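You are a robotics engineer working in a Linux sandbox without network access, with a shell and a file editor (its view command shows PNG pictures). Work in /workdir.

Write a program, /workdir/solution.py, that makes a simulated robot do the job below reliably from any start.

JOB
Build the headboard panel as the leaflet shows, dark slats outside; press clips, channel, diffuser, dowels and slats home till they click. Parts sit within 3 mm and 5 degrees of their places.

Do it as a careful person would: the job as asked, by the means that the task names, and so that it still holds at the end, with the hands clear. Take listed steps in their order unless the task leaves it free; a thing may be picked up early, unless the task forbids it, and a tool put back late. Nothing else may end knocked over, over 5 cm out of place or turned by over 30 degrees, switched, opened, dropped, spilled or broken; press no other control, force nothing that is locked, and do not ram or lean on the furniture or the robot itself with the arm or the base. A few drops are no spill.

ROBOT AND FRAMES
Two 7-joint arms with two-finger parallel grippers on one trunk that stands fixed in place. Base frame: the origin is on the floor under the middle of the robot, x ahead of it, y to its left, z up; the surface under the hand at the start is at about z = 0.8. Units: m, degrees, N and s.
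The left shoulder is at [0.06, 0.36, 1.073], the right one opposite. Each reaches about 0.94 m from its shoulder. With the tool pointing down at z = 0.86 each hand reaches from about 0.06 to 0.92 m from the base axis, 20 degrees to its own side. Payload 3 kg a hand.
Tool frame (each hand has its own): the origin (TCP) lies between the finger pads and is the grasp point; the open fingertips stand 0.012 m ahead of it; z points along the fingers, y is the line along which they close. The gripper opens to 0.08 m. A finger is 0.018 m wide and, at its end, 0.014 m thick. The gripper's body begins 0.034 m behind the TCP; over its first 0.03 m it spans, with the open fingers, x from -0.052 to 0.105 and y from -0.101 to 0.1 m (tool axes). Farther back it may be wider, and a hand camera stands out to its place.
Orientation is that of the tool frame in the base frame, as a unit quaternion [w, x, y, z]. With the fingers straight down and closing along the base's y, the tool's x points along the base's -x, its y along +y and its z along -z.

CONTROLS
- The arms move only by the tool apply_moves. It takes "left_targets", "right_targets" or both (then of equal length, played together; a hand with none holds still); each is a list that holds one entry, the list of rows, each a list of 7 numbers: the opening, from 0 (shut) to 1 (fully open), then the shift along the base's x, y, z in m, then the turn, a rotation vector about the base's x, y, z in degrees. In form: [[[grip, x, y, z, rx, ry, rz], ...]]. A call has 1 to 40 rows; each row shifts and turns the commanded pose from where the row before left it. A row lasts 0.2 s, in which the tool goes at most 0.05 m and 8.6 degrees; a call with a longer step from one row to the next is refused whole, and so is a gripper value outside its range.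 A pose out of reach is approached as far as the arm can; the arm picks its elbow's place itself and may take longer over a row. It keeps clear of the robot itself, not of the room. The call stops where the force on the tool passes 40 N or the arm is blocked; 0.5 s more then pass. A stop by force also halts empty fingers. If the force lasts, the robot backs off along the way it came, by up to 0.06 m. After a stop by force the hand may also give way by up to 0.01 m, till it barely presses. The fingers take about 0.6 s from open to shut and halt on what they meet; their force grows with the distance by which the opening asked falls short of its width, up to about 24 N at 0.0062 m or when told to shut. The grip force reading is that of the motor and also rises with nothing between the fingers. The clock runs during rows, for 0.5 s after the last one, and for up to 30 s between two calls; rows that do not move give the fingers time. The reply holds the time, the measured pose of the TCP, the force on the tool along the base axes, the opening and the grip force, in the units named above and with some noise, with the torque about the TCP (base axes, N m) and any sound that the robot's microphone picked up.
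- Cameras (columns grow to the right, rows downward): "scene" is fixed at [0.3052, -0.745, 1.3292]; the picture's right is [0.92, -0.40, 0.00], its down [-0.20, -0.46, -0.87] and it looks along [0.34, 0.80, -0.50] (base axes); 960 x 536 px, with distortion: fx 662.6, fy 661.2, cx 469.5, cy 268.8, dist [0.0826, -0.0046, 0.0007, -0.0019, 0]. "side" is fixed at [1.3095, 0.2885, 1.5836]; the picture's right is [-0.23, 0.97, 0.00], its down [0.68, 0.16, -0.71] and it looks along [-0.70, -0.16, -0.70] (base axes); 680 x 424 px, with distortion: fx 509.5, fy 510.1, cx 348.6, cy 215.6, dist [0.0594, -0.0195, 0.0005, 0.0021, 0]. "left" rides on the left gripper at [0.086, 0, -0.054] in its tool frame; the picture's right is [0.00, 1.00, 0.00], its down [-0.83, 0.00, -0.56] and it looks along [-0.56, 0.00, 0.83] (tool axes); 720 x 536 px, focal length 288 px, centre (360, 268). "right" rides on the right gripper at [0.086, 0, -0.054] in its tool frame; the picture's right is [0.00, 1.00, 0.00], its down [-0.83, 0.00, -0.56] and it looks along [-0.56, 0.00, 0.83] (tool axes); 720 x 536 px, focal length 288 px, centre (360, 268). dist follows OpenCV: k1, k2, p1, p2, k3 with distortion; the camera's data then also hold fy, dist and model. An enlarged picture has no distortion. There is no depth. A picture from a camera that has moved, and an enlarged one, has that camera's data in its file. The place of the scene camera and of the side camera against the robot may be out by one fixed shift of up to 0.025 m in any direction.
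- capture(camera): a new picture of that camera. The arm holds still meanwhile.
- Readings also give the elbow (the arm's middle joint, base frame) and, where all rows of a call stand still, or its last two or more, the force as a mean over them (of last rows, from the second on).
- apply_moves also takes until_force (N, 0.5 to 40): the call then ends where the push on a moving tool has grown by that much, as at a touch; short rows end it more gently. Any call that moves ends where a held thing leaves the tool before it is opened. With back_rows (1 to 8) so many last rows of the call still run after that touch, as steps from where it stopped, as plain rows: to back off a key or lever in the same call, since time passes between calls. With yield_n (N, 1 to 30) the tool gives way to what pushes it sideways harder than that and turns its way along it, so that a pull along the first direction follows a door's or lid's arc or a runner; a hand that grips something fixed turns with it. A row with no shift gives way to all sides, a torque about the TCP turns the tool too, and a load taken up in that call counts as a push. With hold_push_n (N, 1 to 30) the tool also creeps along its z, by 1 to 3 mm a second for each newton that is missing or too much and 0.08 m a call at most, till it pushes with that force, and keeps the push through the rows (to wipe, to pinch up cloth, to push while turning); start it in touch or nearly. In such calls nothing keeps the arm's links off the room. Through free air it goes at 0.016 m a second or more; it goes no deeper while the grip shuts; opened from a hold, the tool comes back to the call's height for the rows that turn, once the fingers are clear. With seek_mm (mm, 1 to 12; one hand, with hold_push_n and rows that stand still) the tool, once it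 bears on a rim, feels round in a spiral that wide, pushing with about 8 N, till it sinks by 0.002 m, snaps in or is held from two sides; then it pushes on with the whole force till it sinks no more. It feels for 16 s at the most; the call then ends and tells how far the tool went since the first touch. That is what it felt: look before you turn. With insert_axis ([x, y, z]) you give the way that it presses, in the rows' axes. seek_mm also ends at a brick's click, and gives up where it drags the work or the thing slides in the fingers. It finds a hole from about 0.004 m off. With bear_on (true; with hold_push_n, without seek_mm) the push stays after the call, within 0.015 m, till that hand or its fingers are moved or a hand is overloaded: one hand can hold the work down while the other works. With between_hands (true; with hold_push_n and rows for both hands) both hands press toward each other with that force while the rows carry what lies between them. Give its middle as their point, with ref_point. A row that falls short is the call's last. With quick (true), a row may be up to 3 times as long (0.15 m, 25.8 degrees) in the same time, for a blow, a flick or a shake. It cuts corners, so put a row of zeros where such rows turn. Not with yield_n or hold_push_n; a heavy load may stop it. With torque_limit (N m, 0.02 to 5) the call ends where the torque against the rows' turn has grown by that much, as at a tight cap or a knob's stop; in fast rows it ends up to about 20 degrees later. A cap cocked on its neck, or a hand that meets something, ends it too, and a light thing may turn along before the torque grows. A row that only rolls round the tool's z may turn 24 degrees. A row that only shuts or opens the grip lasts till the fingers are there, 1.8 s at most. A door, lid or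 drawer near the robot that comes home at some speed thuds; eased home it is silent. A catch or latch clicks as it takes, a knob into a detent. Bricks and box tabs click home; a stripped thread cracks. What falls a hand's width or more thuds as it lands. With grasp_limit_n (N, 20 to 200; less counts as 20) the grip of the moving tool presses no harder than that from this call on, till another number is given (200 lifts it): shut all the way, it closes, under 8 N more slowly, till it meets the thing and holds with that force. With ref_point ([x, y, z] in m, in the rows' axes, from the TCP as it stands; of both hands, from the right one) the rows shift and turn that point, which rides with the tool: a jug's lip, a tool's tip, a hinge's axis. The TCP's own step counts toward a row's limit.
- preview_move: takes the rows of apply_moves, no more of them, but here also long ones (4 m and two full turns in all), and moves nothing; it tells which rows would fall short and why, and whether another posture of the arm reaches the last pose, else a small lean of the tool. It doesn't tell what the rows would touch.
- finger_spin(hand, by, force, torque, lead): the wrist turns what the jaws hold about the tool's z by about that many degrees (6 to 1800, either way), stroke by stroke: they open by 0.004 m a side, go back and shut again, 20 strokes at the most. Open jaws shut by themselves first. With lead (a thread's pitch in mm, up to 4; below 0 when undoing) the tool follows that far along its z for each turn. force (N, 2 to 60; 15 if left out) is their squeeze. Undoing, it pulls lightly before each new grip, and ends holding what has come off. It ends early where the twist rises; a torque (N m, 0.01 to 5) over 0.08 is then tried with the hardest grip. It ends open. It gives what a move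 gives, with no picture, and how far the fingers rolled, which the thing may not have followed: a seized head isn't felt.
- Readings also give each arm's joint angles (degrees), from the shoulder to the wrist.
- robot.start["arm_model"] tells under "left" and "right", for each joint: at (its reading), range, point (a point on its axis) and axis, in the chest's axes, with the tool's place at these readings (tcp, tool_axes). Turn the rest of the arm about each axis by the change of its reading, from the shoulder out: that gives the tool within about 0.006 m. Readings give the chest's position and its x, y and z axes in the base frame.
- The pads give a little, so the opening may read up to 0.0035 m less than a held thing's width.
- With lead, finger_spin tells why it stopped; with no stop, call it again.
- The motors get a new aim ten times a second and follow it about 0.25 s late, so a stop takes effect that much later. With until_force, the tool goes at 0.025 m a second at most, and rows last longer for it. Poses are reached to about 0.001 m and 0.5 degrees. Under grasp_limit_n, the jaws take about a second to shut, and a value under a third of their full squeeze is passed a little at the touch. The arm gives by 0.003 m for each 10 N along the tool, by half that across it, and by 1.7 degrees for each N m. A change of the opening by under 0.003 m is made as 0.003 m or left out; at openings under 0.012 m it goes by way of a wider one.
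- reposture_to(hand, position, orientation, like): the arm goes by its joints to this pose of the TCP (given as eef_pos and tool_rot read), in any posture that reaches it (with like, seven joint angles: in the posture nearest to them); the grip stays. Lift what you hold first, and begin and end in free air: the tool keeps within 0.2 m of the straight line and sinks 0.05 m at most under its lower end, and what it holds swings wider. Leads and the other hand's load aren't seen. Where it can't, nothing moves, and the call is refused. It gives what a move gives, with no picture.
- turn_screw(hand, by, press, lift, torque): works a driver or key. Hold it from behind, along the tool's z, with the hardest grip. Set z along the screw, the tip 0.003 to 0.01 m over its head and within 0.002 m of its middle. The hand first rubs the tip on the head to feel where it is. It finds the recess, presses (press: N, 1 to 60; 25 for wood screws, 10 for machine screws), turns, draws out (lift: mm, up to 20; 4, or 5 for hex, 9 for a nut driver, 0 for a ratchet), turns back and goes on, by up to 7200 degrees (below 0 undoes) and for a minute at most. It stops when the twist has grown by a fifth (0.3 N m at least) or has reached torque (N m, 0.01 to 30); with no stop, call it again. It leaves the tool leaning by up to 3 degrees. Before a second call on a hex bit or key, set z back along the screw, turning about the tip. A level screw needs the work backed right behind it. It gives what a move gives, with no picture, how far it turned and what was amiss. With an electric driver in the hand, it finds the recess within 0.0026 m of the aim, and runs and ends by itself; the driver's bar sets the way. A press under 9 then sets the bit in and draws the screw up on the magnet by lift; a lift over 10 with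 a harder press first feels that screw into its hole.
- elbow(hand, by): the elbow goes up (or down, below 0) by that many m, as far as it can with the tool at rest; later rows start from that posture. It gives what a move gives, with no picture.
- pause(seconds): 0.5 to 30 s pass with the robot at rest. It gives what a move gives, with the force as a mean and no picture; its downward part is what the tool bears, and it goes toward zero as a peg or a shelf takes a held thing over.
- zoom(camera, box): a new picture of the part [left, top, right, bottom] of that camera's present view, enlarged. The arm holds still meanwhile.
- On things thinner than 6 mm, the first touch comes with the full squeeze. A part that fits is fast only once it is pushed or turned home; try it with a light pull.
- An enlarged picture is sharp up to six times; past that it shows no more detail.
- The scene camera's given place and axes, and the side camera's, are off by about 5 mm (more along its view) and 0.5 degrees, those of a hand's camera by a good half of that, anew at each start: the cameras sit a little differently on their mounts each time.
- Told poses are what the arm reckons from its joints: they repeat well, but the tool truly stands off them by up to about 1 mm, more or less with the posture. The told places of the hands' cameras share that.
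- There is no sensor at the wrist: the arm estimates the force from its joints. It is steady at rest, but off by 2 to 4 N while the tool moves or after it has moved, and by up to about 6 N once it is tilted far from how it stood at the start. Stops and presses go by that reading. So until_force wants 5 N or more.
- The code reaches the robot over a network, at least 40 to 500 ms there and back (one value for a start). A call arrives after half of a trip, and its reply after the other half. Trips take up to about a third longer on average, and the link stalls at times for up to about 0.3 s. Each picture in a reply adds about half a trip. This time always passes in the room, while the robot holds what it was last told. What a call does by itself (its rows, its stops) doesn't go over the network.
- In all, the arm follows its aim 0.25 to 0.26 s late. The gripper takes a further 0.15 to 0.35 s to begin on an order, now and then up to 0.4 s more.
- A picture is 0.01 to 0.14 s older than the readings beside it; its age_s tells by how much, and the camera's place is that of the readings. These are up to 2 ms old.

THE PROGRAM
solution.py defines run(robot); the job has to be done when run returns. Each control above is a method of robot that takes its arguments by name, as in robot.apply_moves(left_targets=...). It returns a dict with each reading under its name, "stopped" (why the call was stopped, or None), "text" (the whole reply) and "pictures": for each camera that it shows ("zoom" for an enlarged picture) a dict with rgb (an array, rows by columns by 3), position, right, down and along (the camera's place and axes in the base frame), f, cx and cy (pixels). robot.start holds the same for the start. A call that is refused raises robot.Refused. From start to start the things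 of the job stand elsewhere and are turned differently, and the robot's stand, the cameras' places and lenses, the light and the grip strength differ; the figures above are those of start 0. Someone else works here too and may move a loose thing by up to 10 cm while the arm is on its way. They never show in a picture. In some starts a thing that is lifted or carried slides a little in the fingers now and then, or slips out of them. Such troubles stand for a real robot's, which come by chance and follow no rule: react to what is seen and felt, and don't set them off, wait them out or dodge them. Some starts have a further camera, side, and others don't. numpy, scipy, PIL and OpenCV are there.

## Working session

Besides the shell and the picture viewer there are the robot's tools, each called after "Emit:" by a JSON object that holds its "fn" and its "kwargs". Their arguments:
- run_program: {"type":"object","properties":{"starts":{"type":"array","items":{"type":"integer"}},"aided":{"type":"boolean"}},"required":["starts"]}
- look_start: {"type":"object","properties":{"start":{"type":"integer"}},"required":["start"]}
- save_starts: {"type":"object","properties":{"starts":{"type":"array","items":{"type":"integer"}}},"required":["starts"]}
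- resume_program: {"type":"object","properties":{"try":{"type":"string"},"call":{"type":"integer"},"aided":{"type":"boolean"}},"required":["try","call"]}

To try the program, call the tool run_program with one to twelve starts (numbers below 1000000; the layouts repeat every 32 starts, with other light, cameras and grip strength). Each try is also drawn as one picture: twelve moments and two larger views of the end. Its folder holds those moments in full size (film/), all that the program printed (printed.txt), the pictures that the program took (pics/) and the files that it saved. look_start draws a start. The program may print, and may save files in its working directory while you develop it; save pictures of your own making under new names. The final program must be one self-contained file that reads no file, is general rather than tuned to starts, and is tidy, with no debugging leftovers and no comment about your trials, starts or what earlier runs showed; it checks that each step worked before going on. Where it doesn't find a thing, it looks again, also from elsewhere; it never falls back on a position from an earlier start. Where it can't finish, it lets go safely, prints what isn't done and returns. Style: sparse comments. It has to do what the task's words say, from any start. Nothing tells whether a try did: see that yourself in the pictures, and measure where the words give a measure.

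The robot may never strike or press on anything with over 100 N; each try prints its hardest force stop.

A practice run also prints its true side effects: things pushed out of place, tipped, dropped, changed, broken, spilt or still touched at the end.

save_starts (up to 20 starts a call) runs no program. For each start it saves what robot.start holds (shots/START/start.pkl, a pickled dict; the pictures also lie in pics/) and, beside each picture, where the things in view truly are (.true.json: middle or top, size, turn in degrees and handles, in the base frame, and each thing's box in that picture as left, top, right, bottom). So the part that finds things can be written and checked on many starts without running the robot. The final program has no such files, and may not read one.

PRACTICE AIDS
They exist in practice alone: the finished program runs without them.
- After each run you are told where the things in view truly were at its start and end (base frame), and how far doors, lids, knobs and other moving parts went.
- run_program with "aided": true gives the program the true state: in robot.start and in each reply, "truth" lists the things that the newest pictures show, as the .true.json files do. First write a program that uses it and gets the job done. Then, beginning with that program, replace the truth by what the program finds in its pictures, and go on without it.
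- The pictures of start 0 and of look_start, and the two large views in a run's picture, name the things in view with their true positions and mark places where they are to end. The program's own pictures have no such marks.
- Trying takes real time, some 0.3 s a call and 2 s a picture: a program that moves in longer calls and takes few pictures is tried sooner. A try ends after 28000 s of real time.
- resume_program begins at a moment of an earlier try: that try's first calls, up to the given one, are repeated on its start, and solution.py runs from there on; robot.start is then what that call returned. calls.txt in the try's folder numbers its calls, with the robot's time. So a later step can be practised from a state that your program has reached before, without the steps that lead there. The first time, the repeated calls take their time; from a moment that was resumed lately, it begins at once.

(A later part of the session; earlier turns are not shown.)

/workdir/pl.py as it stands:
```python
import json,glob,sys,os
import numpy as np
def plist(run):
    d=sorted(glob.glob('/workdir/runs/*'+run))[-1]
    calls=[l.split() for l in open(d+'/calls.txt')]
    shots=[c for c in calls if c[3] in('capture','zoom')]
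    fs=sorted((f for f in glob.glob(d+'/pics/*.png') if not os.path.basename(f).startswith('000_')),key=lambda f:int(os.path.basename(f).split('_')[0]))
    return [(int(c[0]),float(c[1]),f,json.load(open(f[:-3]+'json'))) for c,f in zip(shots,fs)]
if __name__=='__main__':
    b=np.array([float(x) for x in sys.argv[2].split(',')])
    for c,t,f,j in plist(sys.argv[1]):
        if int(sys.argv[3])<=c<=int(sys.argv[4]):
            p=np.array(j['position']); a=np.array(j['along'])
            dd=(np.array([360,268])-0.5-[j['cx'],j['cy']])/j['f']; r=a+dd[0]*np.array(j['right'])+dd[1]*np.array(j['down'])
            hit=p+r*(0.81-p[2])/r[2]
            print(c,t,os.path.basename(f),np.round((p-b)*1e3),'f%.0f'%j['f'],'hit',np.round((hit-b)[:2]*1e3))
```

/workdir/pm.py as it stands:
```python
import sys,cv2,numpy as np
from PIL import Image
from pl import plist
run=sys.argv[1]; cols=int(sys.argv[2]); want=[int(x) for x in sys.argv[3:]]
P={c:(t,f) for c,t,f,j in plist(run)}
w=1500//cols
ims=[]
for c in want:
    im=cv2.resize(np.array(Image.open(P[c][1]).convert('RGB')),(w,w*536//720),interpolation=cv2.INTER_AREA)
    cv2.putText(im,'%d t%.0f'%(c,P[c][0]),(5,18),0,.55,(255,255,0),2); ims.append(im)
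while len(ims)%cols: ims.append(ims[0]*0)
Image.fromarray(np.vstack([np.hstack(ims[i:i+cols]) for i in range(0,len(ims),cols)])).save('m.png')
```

```bash
cd /workdir; head -5 runs/043_start286/calls.txt; grep -n -i "snap\|click\|heard\|stopped" runs/043_start286/calls.txt | head -40; python3 pl.py 043_start286 0.64,0.05,0.827 330 620
```

```text
1 3.2 s apply_moves
2 5.6 s apply_moves
3 8.8 s apply_moves
4 8.8 s capture
5 11.1 s apply_moves
330 598.2 371_right.png [-87. -39. 133.] f288 hit [ 15. -40.]
336 608.0 377_right.png [-86. -40. 133.] f288 hit [ 15. -40.]
344 622.0 386_right.png [-171.  -19.  254.] f288 hit [ 12. -20.]
346 624.3 388_right.png [-26. -19. 254.] f288 hit [157. -20.]
348 626.7 390_right.png [ -27. -219.  254.] f288 hit [ 157. -220.]
350 629.0 392_right.png [-171. -220.  254.] f288 hit [  12. -220.]
352 631.4 394_right.png [-171. -419.  254.] f288 hit [  12. -420.]
354 633.6 396_right.png [ -26. -420.  254.] f288 hit [ 157. -420.]
358 641.6 400_left.png [-172.   19.  254.] f288 hit [13. 18.]
360 643.9 402_left.png [-27.  19. 255.] f288 hit [159.  18.]
362 646.4 404_left.png [-26. 218. 254.] f288 hit [159. 218.]
364 648.6 406_left.png [-171.  219.  254.] f288 hit [ 13. 218.]
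366 651.1 409_left.png [-171.  418.  254.] f288 hit [ 14. 417.]
368 653.4 411_left.png [-25. 418. 254.] f288 hit [159. 416.]
371 672.1 414_zoom.png [-70.  44. 202.] f445 hit [ -7. -26.]
373 674.2 416_zoom.png [-100.   -1.  112.] f340 hit [-15.  -3.]
387 698.0 431_right.png [-206.  -99.  254.] f288 hit [ -23. -100.]
389 700.1 433_right.png [ -86. -100.  253.] f288 hit [  96. -101.]
391 702.1 435_right.png [  33. -100.  254.] f288 hit [ 217. -101.]
393 704.6 437_right.png [  33. -319.  254.] f288 hit [ 216. -321.]
395 706.6 439_right.png [ -87. -319.  253.] f288 hit [  97. -321.]
397 708.7 441_right.png [-206. -319.  253.] f288 hit [ -23. -321.]
399 711.1 443_right.png [-207. -539.  254.] f288 hit [ -23. -541.]
401 713.2 445_right.png [ -86. -539.  254.] f288 hit [  97. -541.]
403 715.4 447_right.png [  33. -539.  254.] f288 hit [ 217. -541.]
407 724.0 452_left.png [-206.   98.  254.] f288 hit [-23.  96.]
409 726.1 454_left.png [-85.  98. 254.] f288 hit [98. 95.]
411 728.1 456_left.png [ 34.  98. 254.] f288 hit [217.  95.]
413 730.5 458_left.png [ 35. 318. 254.] f288 hit [218. 315.]
415 732.6 460_left.png [-85. 318. 254.] f288 hit [ 98. 315.]
417 734.6 462_left.png [-205.  318.  254.] f288 hit [-22. 316.]
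419 737.1 464_left.png [-204.  538.  253.] f288 hit [-21. 536.]
421 739.1 466_left.png [-84. 538. 254.] f288 hit [ 99. 535.]
423 741.2 468_left.png [ 36. 538. 254.] f288 hit [219. 535.]
426 762.3 472_zoom.png [-72. -44. 207.] f439 hit [-6. 24.]
428 764.4 474_right.png [-102.    1.  117.] f288 hit [-11.  -0.]
443 790.8 489_right.png [-207.  -99.  254.] f288 hit [ -23. -101.]
445 792.9 491_right.png [ -87. -100.  253.] f288 hit [  97. -101.]
447 795.0 493_right.png [  34. -100.  253.] f288 hit [ 218. -102.]
449 797.4 495_right.png [  33. -320.  253.] f288 hit [ 217. -321.]
451 799.5 497_right.png [ -87. -319.  254.] f288 hit [  97. -321.]
453 801.5 499_right.png [-207. -319.  253.] f288 hit [ -23. -321.]
455 804.1 502_right.png [-207. -539.  253.] f288 hit [ -23. -541.]
457 806.1 504_right.png [ -86. -540.  253.] f288 hit [  97. -541.]
459 808.2 506_right.png [  33. -539.  253.] f288 hit [ 217. -541.]
463 815.8 510_left.png [-206.   98.  255.] f288 hit [-22.  97.]
465 817.9 512_left.png [-85.  98. 255.] f288 hit [97. 97.]
467 820.0 514_left.png [ 34.  98. 255.] f288 hit [217.  97.]
469 822.4 516_left.png [ 35. 318. 255.] f288 hit [218. 317.]
471 824.5 518_left.png [-85. 318. 255.] f288 hit [ 98. 317.]
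473 826.5 520_left.png [-205.  318.  255.] f288 hit [-22. 318.]
475 829.0 522_left.png [-205.  539.  255.] f288 hit [-21. 538.]
477 831.0 524_left.png [-84. 538. 255.] f288 hit [ 99. 537.]
479 833.1 526_left.png [ 35. 538. 255.] f288 hit [218. 537.]
482 856.7 530_zoom.png [-58.  41. 203.] f462 hit [  0. -32.]
484 858.7 532_zoom.png [-88.  -4. 113.] f322 hit [-17.  -4.]
486 861.2 534_left.png [-86.  38. 133.] f288 hit [16. 37.]
496 876.4 544_left.png [-86.  39. 131.] f288 hit [14. 37.]
504 888.8 552_left.png [-85.  38. 131.] f288 hit [16. 37.]
511 899.5 559_left.png [-86.  37. 132.] f288 hit [15. 36.]
519 912.7 568_right.png [-207.  -99.  254.] f288 hit [ -23. -101.]
521 914.8 570_right.png [ -86. -100.  253.] f288 hit [  97. -101.]
523 916.8 572_right.png [ 33. -99. 254.] f288 hit [ 217. -101.]
525 919.3 574_right.png [  33. -319.  254.] f288 hit [ 217. -321.]
527 921.3 576_right.png [ -87. -319.  253.] f288 hit [  97. -321.]
529 923.4 578_right.png [-207. -319.  254.] f288 hit [ -23. -320.]
531 925.9 580_right.png [-207. -539.  254.] f288 hit [ -23. -540.]
533 927.9 582_right.png [ -87. -539.  253.] f288 hit [  97. -540.]
535 930.0 584_right.png [  33. -539.  253.] f288 hit [ 216. -540.]
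539 938.0 588_left.png [-205.   98.  254.] f288 hit [-22.  98.]
541 940.2 590_left.png [-85.  99. 254.] f288 hit [99. 98.]
543 942.2 592_left.png [ 35.  99. 254.] f288 hit [219.  98.]
545 944.7 594_left.png [ 34. 319. 254.] f288 hit [218. 318.]
547 946.8 596_left.png [-85. 318. 254.] f288 hit [ 99. 318.]
549 948.8 598_left.png [-205.  319.  254.] f288 hit [-21. 318.]
551 951.4 601_left.png [-206.  538.  254.] f288 hit [-22. 538.]
553 953.5 603_left.png [-85. 539. 254.] f288 hit [ 99. 538.]
555 955.5 605_left.png [ 34. 539. 254.] f288 hit [218. 538.]
558 978.8 608_zoom.png [-57.  45. 202.] f448 hit [  5. -33.]
560 980.8 610_left.png [-87.   0. 112.] f288 hit [ 1. -0.]
571 1001.0 621_right.png [-172.  -19.  253.] f288 hit [ 12. -21.]
573 1003.3 624_right.png [-27. -19. 254.] f288 hit [157. -21.]
575 1005.8 626_right.png [ -26. -219.  254.] f288 hit [ 158. -221.]
577 1008.1 628_right.png [-171. -220.  254.] f288 hit [  13. -221.]
579 1010.5 630_right.png [-172. -419.  253.] f288 hit [  12. -421.]
581 1012.8 632_right.png [ -27. -419.  254.] f288 hit [ 158. -421.]
585 1021.0 636_left.png [-169.   19.  255.] f288 hit [15. 18.]
587 1023.3 638_left.png [-24.  19. 254.] f288 hit [159.  19.]
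589 1025.7 640_left.png [-24. 219. 255.] f288 hit [160. 219.]
591 1028.1 642_left.png [-169.  219.  255.] f288 hit [ 15. 219.]
593 1030.5 644_left.png [-169.  419.  254.] f288 hit [ 15. 419.]
595 1032.8 646_left.png [-24. 419. 255.] f288 hit [160. 419.]
598 1050.4 649_zoom.png [-72.  44. 202.] f446 hit [-10. -27.]
600 1052.5 651_zoom.png [-103.   -1.  112.] f336 hit [-19.  -5.]
617 1079.4 669_right.png [-206.  -99.  253.] f288 hit [ -23. -100.]
619 1081.5 671_right.png [ -86. -100.  252.] f288 hit [  97. -101.]
```

```bash
cd /workdir && python3 pl.py 043_start278 0.64,-0.05,0.827 250 560; cat src/c_hand.py src/f_job.py
```

```text
256 501.0 295_right.png [-99. -41. 112.] f288 hit [-11. -40.]
272 524.0 312_right.png [-85. -39. 133.] f288 hit [ 16. -39.]
274 526.2 314_right.png [-84.  41. 133.] f288 hit [17. 40.]
277 531.8 317_zoom.png [ -68. -325.  203.] f486 hit [ -18. -269.]
279 534.1 319_zoom.png [ -99. -281.  113.] f391 hit [ -29. -280.]
286 549.7 327_right.png [-99. -41. 115.] f288 hit [ -9. -41.]
299 582.6 341_right.png [-101.   39.  115.] f288 hit [-11.  39.]
322 625.3 365_right.png [-171.  -21.  255.] f288 hit [ 12. -22.]
324 627.9 367_right.png [-25. -20. 255.] f288 hit [157. -21.]
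326 630.6 369_right.png [ -25. -220.  255.] f288 hit [ 157. -221.]
328 633.2 371_right.png [-171. -221.  254.] f288 hit [  12. -222.]
330 636.0 373_right.png [-170. -421.  255.] f288 hit [  13. -422.]
332 638.5 375_right.png [ -25. -421.  255.] f288 hit [ 158. -422.]
336 646.7 380_left.png [-172.   20.  254.] f288 hit [11. 18.]
338 649.3 382_left.png [-27.  20. 255.] f288 hit [156.  19.]
340 652.0 384_left.png [-28. 219. 255.] f288 hit [156. 218.]
342 654.6 386_left.png [-172.  220.  254.] f288 hit [ 11. 218.]
344 657.3 388_left.png [-172.  419.  255.] f288 hit [ 12. 418.]
346 659.9 390_left.png [-28. 420. 254.] f288 hit [156. 418.]
349 677.8 393_zoom.png [ -41. -225.  203.] f485 hit [  11. -172.]
351 680.1 395_zoom.png [ -71. -180.  113.] f394 hit [  -1. -182.]
358 695.5 403_right.png [-101.  -40.  116.] f288 hit [-11. -41.]
371 728.4 417_right.png [-102.   38.  115.] f288 hit [-11.  37.]
385 748.6 431_right.png [-85. -40. 133.] f288 hit [ 17. -42.]
395 764.2 442_right.png [-86. -42. 132.] f288 hit [ 15. -41.]
397 766.4 444_right.png [-86.  38. 132.] f288 hit [15. 39.]
405 781.3 452_right.png [-206. -101.  254.] f288 hit [ -21. -102.]
407 783.7 454_right.png [ -86. -101.  254.] f288 hit [  99. -103.]
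409 786.1 456_right.png [  34. -101.  254.] f288 hit [ 219. -102.]
411 788.8 458_right.png [  35. -321.  253.] f288 hit [ 219. -322.]
413 791.2 460_right.png [ -86. -322.  254.] f288 hit [ 100. -323.]
415 793.5 462_right.png [-205. -321.  254.] f288 hit [ -20. -322.]
417 796.2 464_right.png [-205. -541.  254.] f288 hit [ -20. -543.]
419 798.7 466_right.png [ -85. -541.  254.] f288 hit [ 100. -543.]
421 801.1 468_right.png [  35. -541.  254.] f288 hit [ 220. -542.]
425 809.5 473_left.png [-207.   99.  254.] f288 hit [-24.  97.]
427 811.8 475_left.png [-87. 100. 254.] f288 hit [97. 98.]
429 814.2 477_left.png [ 33. 100. 254.] f288 hit [217.  98.]
431 817.0 479_left.png [ 33. 319. 254.] f288 hit [216. 319.]
433 819.3 481_left.png [-87. 319. 254.] f288 hit [ 96. 319.]
435 821.6 483_left.png [-207.  319.  254.] f288 hit [-23. 319.]
437 824.4 485_left.png [-207.  539.  254.] f288 hit [-24. 539.]
439 826.7 487_left.png [-87. 539. 254.] f288 hit [ 96. 539.]
441 829.0 489_left.png [ 33. 538. 254.] f288 hit [216. 539.]
444 866.1 493_zoom.png [-72. -53. 202.] f440 hit [-10.  18.]
446 868.5 495_zoom.png [-103.   -8.  113.] f330 hit [-18.  -9.]
455 882.4 504_right.png [-101.  -41.  115.] f288 hit [-11. -42.]
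470 917.5 520_right.png [-102.   38.  109.] f288 hit [-7. 38.]
482 942.0 532_right.png [-107.  -40.  100.] f288 hit [ -1. -41.]
493 973.6 544_right.png [-109.   39.   93.] f288 hit [ 6. 39.]
516 1028.2 568_zoom.png [ -39. -227.  203.] f471 hit [  15. -169.]
518 1030.7 570_zoom.png [ -69. -182.  113.] f360 hit [  -3. -181.]
525 1045.2 577_right.png [-100.  -41.  114.] f288 hit [-12. -40.]
548 1085.8 601_right.png [-206. -101.  254.] f288 hit [-25. -99.]
550 1088.3 603_right.png [ -85. -101.  254.] f288 hit [  96. -100.]
552 1090.6 605_right.png [  35. -100.  254.] f288 hit [215. -98.]
554 1093.4 607_right.png [  36. -320.  254.] f288 hit [ 216. -318.]
556 1095.7 609_right.png [ -84. -321.  254.] f288 hit [  97. -319.]
558 1098.1 611_right.png [-204. -322.  254.] f288 hit [ -23. -320.]
560 1100.8 613_right.png [-203. -541.  254.] f288 hit [ -22. -540.]
class Hand:
    """One arm; keeps track of its commanded pose and of its camera's mount."""
    snaps = 0

    def __init__(self, robot, name):
        self.robot, self.name = robot, name
        self.side = 1 if name == "left" else -1
        self.shoulder = vec(*robot.start["chest position"]) + robot.start["arm_model"][name]["point"][0]
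        self.mount = Pose(LENS, LENS_AXES)
        self.grip, self.neutral, self.sunk = 1.0, np.zeros(3), 0.0
        self.board = self.load = None
        self.read(robot.start)
        self.aim = self.pose

    def read(self, reply):
        w, x, y, z = reply[self.name + "_tool_rot"]
        self.pose = Pose(reply[self.name + "_eef_pos"], Rotation.from_quat([x, y, z, w]).as_matrix())
        self.width = reply[self.name + "_gripper_width"]
        self.force = vec(*reply[self.name + "_wrist_force"])
        self.joints = reply[self.name + "_joint angles"]
        self.stopped = reply["stopped"]
        Hand.snaps += "snap" in reply["text"].partition("heard")[2]

    def azimuth(self, p):
        return heading(p - self.shoulder)

    def roll_for(self, p, yaw):
        """Angle of the last joint with the fingers down at this place."""
        return self.side * (yaw - self.azimuth(p))

    @property
    def yaw(self):
        rough = self.azimuth(self.pose.p) + self.side * self.joints[6]
        return rough + wrap(heading(self.pose.R[:, 1]) - 90 - rough)

    def yaw_for(self, pose):
        """The pose's yaw, unwrapped so that the last joint is as near the middle of its range as it can be."""
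        middle = self.azimuth(pose.p) - 45 * self.side
        return middle + wrap(heading(pose.R[:, 1]) - 90 - middle)

    def stretch(self, pose):
        """Distance from the shoulder to the wrist; the arm is straight at 0.719 m and folded up at about 0.2 m."""
        flange = pose.p - 0.207 * pose.R[:, 2] - self.shoulder
        along = flange @ pose.R[:, 2]
        return np.hypot(np.linalg.norm(flange - along * pose.R[:, 2]) - 0.088, along)

    def reaches(self, pose, limit=0.700):
        return FOLDED < self.stretch(pose) < limit and -198 < self.roll_for(pose.p, self.yaw_for(pose)) < 108

    def rows_to(self, start, goal, step, yaw_change=0.0):
        swing = rotvec(goal.R @ (rz(yaw_change) @ start.R).T)
        count = int(max(1, np.ceil(np.linalg.norm(goal.p - start.p) / step),
                        np.ceil((abs(yaw_change) + np.linalg.norm(swing)) / 8)))
        rows, last = [], start.R
        for k in range(1, count + 1):
            R = rz(yaw_change * k / count) @ turn(rz(-yaw_change) @ swing * k / count) @ start.R
            rows.append([self.grip, *((goal.p - start.p) / count), *rotvec(R @ last.T)])
            last = R
        return rows

    def play(self, rows, **options):
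        for first in range(0, len(rows), 40):
            part = [[float(v) for v in row] for row in rows[first:first + 40]]
            self.read(self.robot.apply_moves(**{self.name + "_targets": [part]}, **options))
            if self.stopped:
                self.aim = self.pose
                return False
            for row in part:
                self.aim = Pose(self.aim.p + row[1:4], turn(row[4:]) @ self.aim.R)
        return True

    def go(self, *goals, step=0.045):
        """Moves along straight lines and comes to rest."""
        rows, start, yaw = [], self.aim, self.yaw
        for goal in goals:
            new_yaw = self.yaw_for(goal)
            rows += self.rows_to(start, goal, step, 0.0 if abs(new_yaw - yaw) < 30 else new_yaw - yaw)
            start, yaw = goal, new_yaw
        if not self.play(rows + self.still(3)):
            raise Trouble("the %s arm was stopped: %s" % (self.name, self.stopped))
        if not self.is_at(goal, 2.5):
            self.aim = self.pose
            self.play(self.rows_to(self.aim, goal, 4 * MM) + self.still(2), until_force=8)
        if not self.is_at(goal, 4):
            raise Trouble("the %s arm falls short" % self.name)

    def still(self, count):
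        return [[self.grip] + [0] * 6] * count

    def is_at(self, goal, tolerance):
        """Whether the tool is within so many mm and degrees of the goal."""
        return max(np.linalg.norm(self.pose.p - goal.p) / MM, np.linalg.norm(rotvec(goal.R @ self.pose.R.T))) < tolerance

    def feel(self, goal, step=3 * MM, force=7):
        """Moves slowly and stops at a touch; tells whether the way was free."""
        return self.play(self.rows_to(self.aim, goal, step), until_force=force)

    def creep(self, goal, force=7):
        """Feels its way to the goal; as the force reading is rough, it gives up only at the second touch."""
        return self.feel(goal, force=force) or self.feel(goal, force=force) or self.is_at(goal, 2)

    def settle(self, goal, tolerance=0.25):
        """Nudges the arm till its reading is at the goal; the wrist moves in jerks, so a slight lean is left."""
        for _ in range(6):
            gap, twist = goal.p - self.pose.p, rotvec(goal.R @ self.pose.R.T)
            twist = twist * (abs(twist) > vec(0.8, 0.8, tolerance))
            if np.linalg.norm(gap * [1, 1, 0.3]) < tolerance * MM and not twist.any():
                break
            if not self.is_at(goal, 4) or not self.is_at(self.aim, 4):
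                break
            if not self.play([[self.grip, *gap * 0.7, *twist * 0.6]], until_force=9):
                break

    def push(self, force, moves=np.zeros((7, 6)), **options):
        """Presses down through the moves."""
        if self.pose.R[2, 2] > -0.998:
            options["insert_axis"] = [0.0, 0.0, -1.0]
        self.play([[self.grip, *move] for move in moves], hold_push_n=force, **options)
        self.aim, self.sunk = self.pose, 0.6 * MM * force

    def ease(self):
        """After a push the commanded pose lies deeper than the tool; one quick row takes that back."""
        if self.sunk:
            self.play([[self.grip, *(UP * self.sunk), 0, 0, 0]] + self.still(2))
            self.aim, self.sunk = self.pose, 0.0

    def within_reach(self, pose):
        """The pose, shifted if it is too far from the shoulder or too near it."""
        stretch = self.stretch(pose)
        return pose.moved(unit((self.shoulder - pose.p) * [1, 1, 0]) * (stretch - np.clip(stretch, FOLDED + 0.02, 0.70)))

    @property
    def inward(self):
        """The way against which the arm drifts when it presses down."""
        return unit((self.shoulder - self.pose.p) * [1, 1, 0])

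    @property
    def holds(self):
        return self.grip == 0 and self.width > 3 * MM

    def repose(self, goal, leaning=False):
        """Goes to the pose by the joints, with the elbow up."""
        azimuth = -self.side * self.azimuth(goal.p)
        wrist = [65, 48, azimuth - 140] if leaning else [0, 50, self.roll_for(goal.p, self.yaw_for(goal))]
        x, y, z, w = Rotation.from_matrix(goal.R).as_quat()
        self.read(self.robot.reposture_to(hand=self.name, position=goal.p.tolist(), orientation=[w, x, y, z],
                                          like=[float(v) for v in (azimuth, 15, 0, 120, *wrist)]))
        self.aim = goal if self.is_at(goal, 2) else self.pose
        if self.stopped:
            raise Trouble("the %s arm was stopped: %s" % (self.name, self.stopped))

    def wait(self, seconds=0.5):
        self.read(self.robot.pause(seconds=seconds))

    def set_opening(self, width):
        self.grip = float(np.clip(width / 0.08, 0, 1))
        self.play(self.still(4))

    def look(self, points=None, margin=0.0):
        """A picture, enlarged round the given points."""
        box = None
        if points is not None:
            camera = self.pose @ self.mount
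            q = (np.reshape(points, (-1, 3)) - camera.p) @ camera.R
            depth = np.maximum(q[:, 2:], 0.02)
            uv, pad = vec(WIDTH, HEIGHT) / 2 + 288.1 * q[:, :2] / depth, 288.1 * margin / depth
            low = np.clip((uv - pad).min(0), 0, [WIDTH, HEIGHT])
            high = np.clip((uv + pad).max(0), 0, [WIDTH, HEIGHT])
            share = max(((high - low) / [WIDTH, HEIGHT]).max(), 1 / 6)
            if share < 0.9:
                size = share * vec(WIDTH, HEIGHT)
                corner = np.clip((low + high - size) / 2, 0, vec(WIDTH, HEIGHT) - size)
                box = [float(v) for v in (*corner, *(corner + size))]
        if box is None:
            picture = self.robot.capture(camera=self.name)["pictures"][self.name]
        else:
            picture = self.robot.zoom(camera=self.name, box=box)["pictures"]["zoom"]
        axes = np.array([picture["right"], picture["down"], picture["along"]]).T
        view = View(picture, Pose(self.pose.p, Rotation.from_matrix(axes @ LENS_AXES.T).as_matrix()), self)
        seen(self, view)  # DEV
        return view


def calibrate(hand):
    """Finds the board with this hand and measures how its camera truly sits."""
    s, board = hand.side, None
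    for x, y in ((0.48, 0.06), (0.56, 0.12), (0.42, 0.0), (0.58, 0.0)):
        hand.go(downward((x, s * y, 1.10)))
        board = find_board(hand.look())
        if board is not None:
            break
    else:
        raise Trouble("the board is not found")
    views, tips = [], []
    for shift, yaw, tilt in (((-.03, 0, .17), 0, 0), ((0, s * .03, .15), -s * 70, 0), ((-.03, s * .03, .15), s * 50, 0),
                             ((-.05, s * .04, .13), 0, -22), ((-.06, s * .05, .14), 0, 15), ((-.05, s * .04, .10), 0, 0)):
        hand.go(hand.within_reach(downward(board.p + shift, yaw, tilt)))
        views.append(hand.look(board @ RINGS, 0.025))
    for opening in (0.03, 0.07):
        hand.set_opening(opening)
        hand.wait()
        tips.append(hand.look(hand.pose @ finger_edges(opening)[0], 0.012))
    hand.set_opening(0.08)
    hand.mount, hand.board, spread = solve_mount(board, views, tips)
    log("calib", hand.name, show(hand.board), "%.2f" % spread)  # DEV
    if spread > 0.3:
        raise Trouble("the %s camera cannot be calibrated" % hand.name)
```

```bash
cd /workdir && python3 pl.py 043_start286 0.64,0.05,0.827 270 345; sed -n 300,345p runs/043_start286/calls.txt | tr '\n' ';'; python3 pm.py 043_start286 2 330 336 371 373 && cp m.png m1.png; python3 pm.py 043_start278 3 256 272 274 286 299 322 358 371 385 && cp m.png m2.png; python3 pl.py 043_start278 0.64,-0.05,0.827 215 260; cat src/f_job.py; grep -n "def refine_placed" -A22 src/*.py; grep -n "def refine_held" -A28 src/*.py
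```

```text
272 502.0 310_right.png [-86. -39. 133.] f288 hit [ 16. -40.]
275 506.5 313_zoom.png [ -38. -281.  203.] f495 hit [  13. -232.]
277 508.6 315_zoom.png [ -68. -236.  113.] f396 hit [  -0. -241.]
284 524.0 322_right.png [-101.  -38.  112.] f288 hit [-13. -39.]
292 536.7 331_right.png [-87. -38. 133.] f288 hit [ 15. -39.]
295 541.7 334_zoom.png [ -86. -351.  202.] f485 hit [ -34. -297.]
297 543.7 336_zoom.png [-117. -306.  112.] f369 hit [ -52. -312.]
305 559.0 345_right.png [-101.  -38.  113.] f288 hit [-13. -39.]
318 579.1 358_right.png [-87. -39. 133.] f288 hit [ 15. -40.]
324 588.5 365_right.png [-86. -39. 134.] f288 hit [ 15. -39.]
330 598.2 371_right.png [-87. -39. 133.] f288 hit [ 15. -40.]
336 608.0 377_right.png [-86. -40. 133.] f288 hit [ 15. -40.]
344 622.0 386_right.png [-171.  -19.  254.] f288 hit [ 12. -20.]
300 551.1 s apply_moves;301 552.9 s apply_moves;302 554.6 s apply_moves;303 556.2 s apply_moves;304 558.9 s apply_moves;305 559.0 s capture;306 560.8 s apply_moves;307 562.8 s apply_moves;308 563.5 s apply_moves;309 564.3 s apply_moves;310 566.1 s apply_moves;311 568.1 s apply_moves;312 570.0 s apply_moves;313 572.7 s apply_moves;314 573.8 s apply_moves;315 575.6 s apply_moves;316 577.0 s apply_moves;317 579.1 s apply_moves;318 579.1 s capture;319 581.2 s apply_moves;320 583.4 s apply_moves;321 584.8 s apply_moves;322 586.3 s apply_moves;323 588.5 s apply_moves;324 588.5 s capture;325 591.0 s apply_moves;326 593.3 s apply_moves;327 594.6 s apply_moves;328 596.2 s apply_moves;329 598.2 s apply_moves;330 598.2 s capture;331 600.5 s apply_moves;332 602.6 s apply_moves;333 604.0 s apply_moves;334 605.8 s apply_moves;335 607.9 s apply_moves;336 608.0 s capture;337 609.1 s pause;338 610.5 s apply_moves;339 614.2 s apply_moves;340 615.3 s pause;341 616.6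 s apply_moves;342 618.4 s apply_moves;343 622.0 s apply_moves;344 622.0 s capture;345 624.2 s apply_moves;220 431.7 256_right.png [-139.  -40.  133.] f288 hit [-39. -40.]
223 436.6 259_zoom.png [ -34. -230.  204.] f483 hit [  18. -176.]
225 439.0 261_zoom.png [ -65. -186.  114.] f387 hit [   5. -186.]
232 454.5 269_right.png [-99. -42. 115.] f288 hit [-12. -41.]
244 477.0 282_right.png [-85. -40. 132.] f288 hit [ 16. -39.]
247 481.9 285_zoom.png [ -36. -282.  202.] f495 hit [  15. -231.]
249 484.2 287_zoom.png [ -65. -237.  112.] f407 hit [   4. -239.]
256 501.0 295_right.png [-99. -41. 112.] f288 hit [-11. -40.]
def calibrate(hand):
    """Finds the board with this hand and measures how its camera truly sits."""
    s, board = hand.side, None
    for x, y in ((0.48, 0.06), (0.56, 0.12), (0.42, 0.0), (0.58, 0.0)):
        hand.go(downward((x, s * y, 1.10)))
        board = find_board(hand.look())
        if board is not None:
            break
    else:
        raise Trouble("the board is not found")
    views, tips = [], []
    for shift, yaw, tilt in (((-.03, 0, .17), 0, 0), ((0, s * .03, .15), -s * 70, 0), ((-.03, s * .03, .15), s * 50, 0),
                             ((-.05, s * .04, .13), 0, -22), ((-.06, s * .05, .14), 0, 15), ((-.05, s * .04, .10), 0, 0)):
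        hand.go(hand.within_reach(downward(board.p + shift, yaw, tilt)))
        views.append(hand.look(board @ RINGS, 0.025))
    for opening in (0.03, 0.07):
        hand.set_opening(opening)
        hand.wait()
        tips.append(hand.look(hand.pose @ finger_edges(opening)[0], 0.012))
    hand.set_opening(0.08)
    hand.mount, hand.board, spread = solve_mount(board, views, tips)
    log("calib", hand.name, show(hand.board), "%.2f" % spread)  # DEV
    if spread > 0.3:
        raise Trouble("the %s camera cannot be calibrated" % hand.name)


src/e_find.py:226:def refine_placed(shape, home, view, others):
src/e_find.py-227-    """The pose of a part that should be in its home, and how well the picture bears it out."""
src/e_find.py-228-    shifts = MM * lattice(steps(6 if shape is BAR else 1, 1), (0,), np.arange(0, 10))
src/e_find.py-229-    slack = (4, 0.5, 0.5, 0.01, 2, 2) if shape.rod else (2 if shape.long else 0.5, 0.5, 4, 1, 2, 0.5)
src/e_find.py-230-    tries = [home] + scan(shape, [home], shifts, [view], 0.5 * MM, others)
src/e_find.py-231-    fits = [fit_pose(shape, p, [view], (1.5, 0.8), slack, others)[0] for p in tries]
src/e_find.py-232-    merits = [merit(shape, p, [view], others, 0.4 * MM, 1.2) for p in fits]
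src/e_find.py-233-    best = np.argmax(merits + vec(0.03, 0))
src/e_find.py-234-    return fits[best], merits[best]
src/e_find.py-235-
src/e_find.py-236-
src/e_find.py-237-def is_jig(shape, pose, others):
src/e_find.py-238-    """Whether a block of the jig, which has a dowel's size and colour, may have been taken for one."""
src/e_find.py-239-    return shape.rod and any(t.shape.name == "jig" and t.covers(pose.p, 2 * MM) for t in others)
src/e_find.py-240-
src/e_find.py-241-
src/e_find.py-242-def find_loose(views, board, fixed, wanted, earlier=(), mirages=(), upset=None):
src/e_find.py-243-    """The loose things in the survey's pictures, so many of each shape as are wanted; known mirages rank last.
src/e_find.py-244-
src/e_find.py-245-    What is missing or may have been upset is also sought on its side, or on top of other things.
src/e_find.py-246-    """
src/e_find.py-247-    things = []
src/e_find.py-248-    for shape in (RACK, RAIL, PALE, DARK, BAR, DIFFUSER, DOWEL, CHANNEL, CLIP):
src/e_find.py:210:def refine_held(shape, held, view):
src/e_find.py-211-    """The part's pose between the pads, where it may have slid or pivoted, and how well the picture bears it out."""
src/e_find.py-212-    shifts = MM * lattice(steps(45 if shape.long else 9, 1), (0,), steps(8, 1)) @ view.tool.R.T
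src/e_find.py-213-    pivots = [view.tool @ Pose([0, 0, 0], ry(angle)) @ held for angle in (steps(12, 1.5) if shape.long else steps(24, 6))]
src/e_find.py-214-    slack = (3, 0.5, 3, 0.01, 4, 0.5) if shape.rod else (3, 0.5, 2, 0.7, 3, 0.5)
src/e_find.py-215-    tries = [view.tool @ held] + scan(shape, pivots, shifts, [view], 0.7 * MM, count=2)
src/e_find.py-216-    if shape.rod:
src/e_find.py-217-        tries += scan(shape, pivots, shifts / 3, [view], 0.7 * MM, count=2)
src/e_find.py-218-    fits = [fit_pose(shape, p, [view], (1.5, 0.8, 0.5), slack) for p in tries]
src/e_find.py-219-    merits = [quality ** 2 if shape.rod else support(shape, p, [view], 0.35 * MM)[0] for p, quality in fits]
src/e_find.py-220-    doubts = [0.03 * (k > 0) + np.linalg.norm((p.p - tries[0].p) @ view.tool.R * (20 if shape.rod else vec(1, 0, 12)))
src/e_find.py-221-              for k, (p, _) in enumerate(fits)]
src/e_find.py-222-    best = np.argmax(np.subtract(merits, doubts))
src/e_find.py-223-    return view.tool.inv() @ fits[best][0], merits[best]
src/e_find.py-224-
src/e_find.py-225-
src/e_find.py-226-def refine_placed(shape, home, view, others):
src/e_find.py-227-    """The pose of a part that should be in its home, and how well the picture bears it out."""
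src/e_find.py-228-    shifts = MM * lattice(steps(6 if shape is BAR else 1, 1), (0,), np.arange(0, 10))
src/e_find.py-229-    slack = (4, 0.5, 0.5, 0.01, 2, 2) if shape.rod else (2 if shape.long else 0.5, 0.5, 4, 1, 2, 0.5)
src/e_find.py-230-    tries = [home] + scan(shape, [home], shifts, [view], 0.5 * MM, others)
src/e_find.py-231-    fits = [fit_pose(shape, p, [view], (1.5, 0.8), slack, others)[0] for p in tries]
src/e_find.py-232-    merits = [merit(shape, p, [view], others, 0.4 * MM, 1.2) for p in fits]
src/e_find.py-233-    best = np.argmax(merits + vec(0.03, 0))
src/e_find.py-234-    return fits[best], merits[best]
src/e_find.py-235-
src/e_find.py-236-
src/e_find.py-237-def is_jig(shape, pose, others):
src/e_find.py-238-    """Whether a block of the jig, which has a dowel's size and colour, may have been taken for one."""
```

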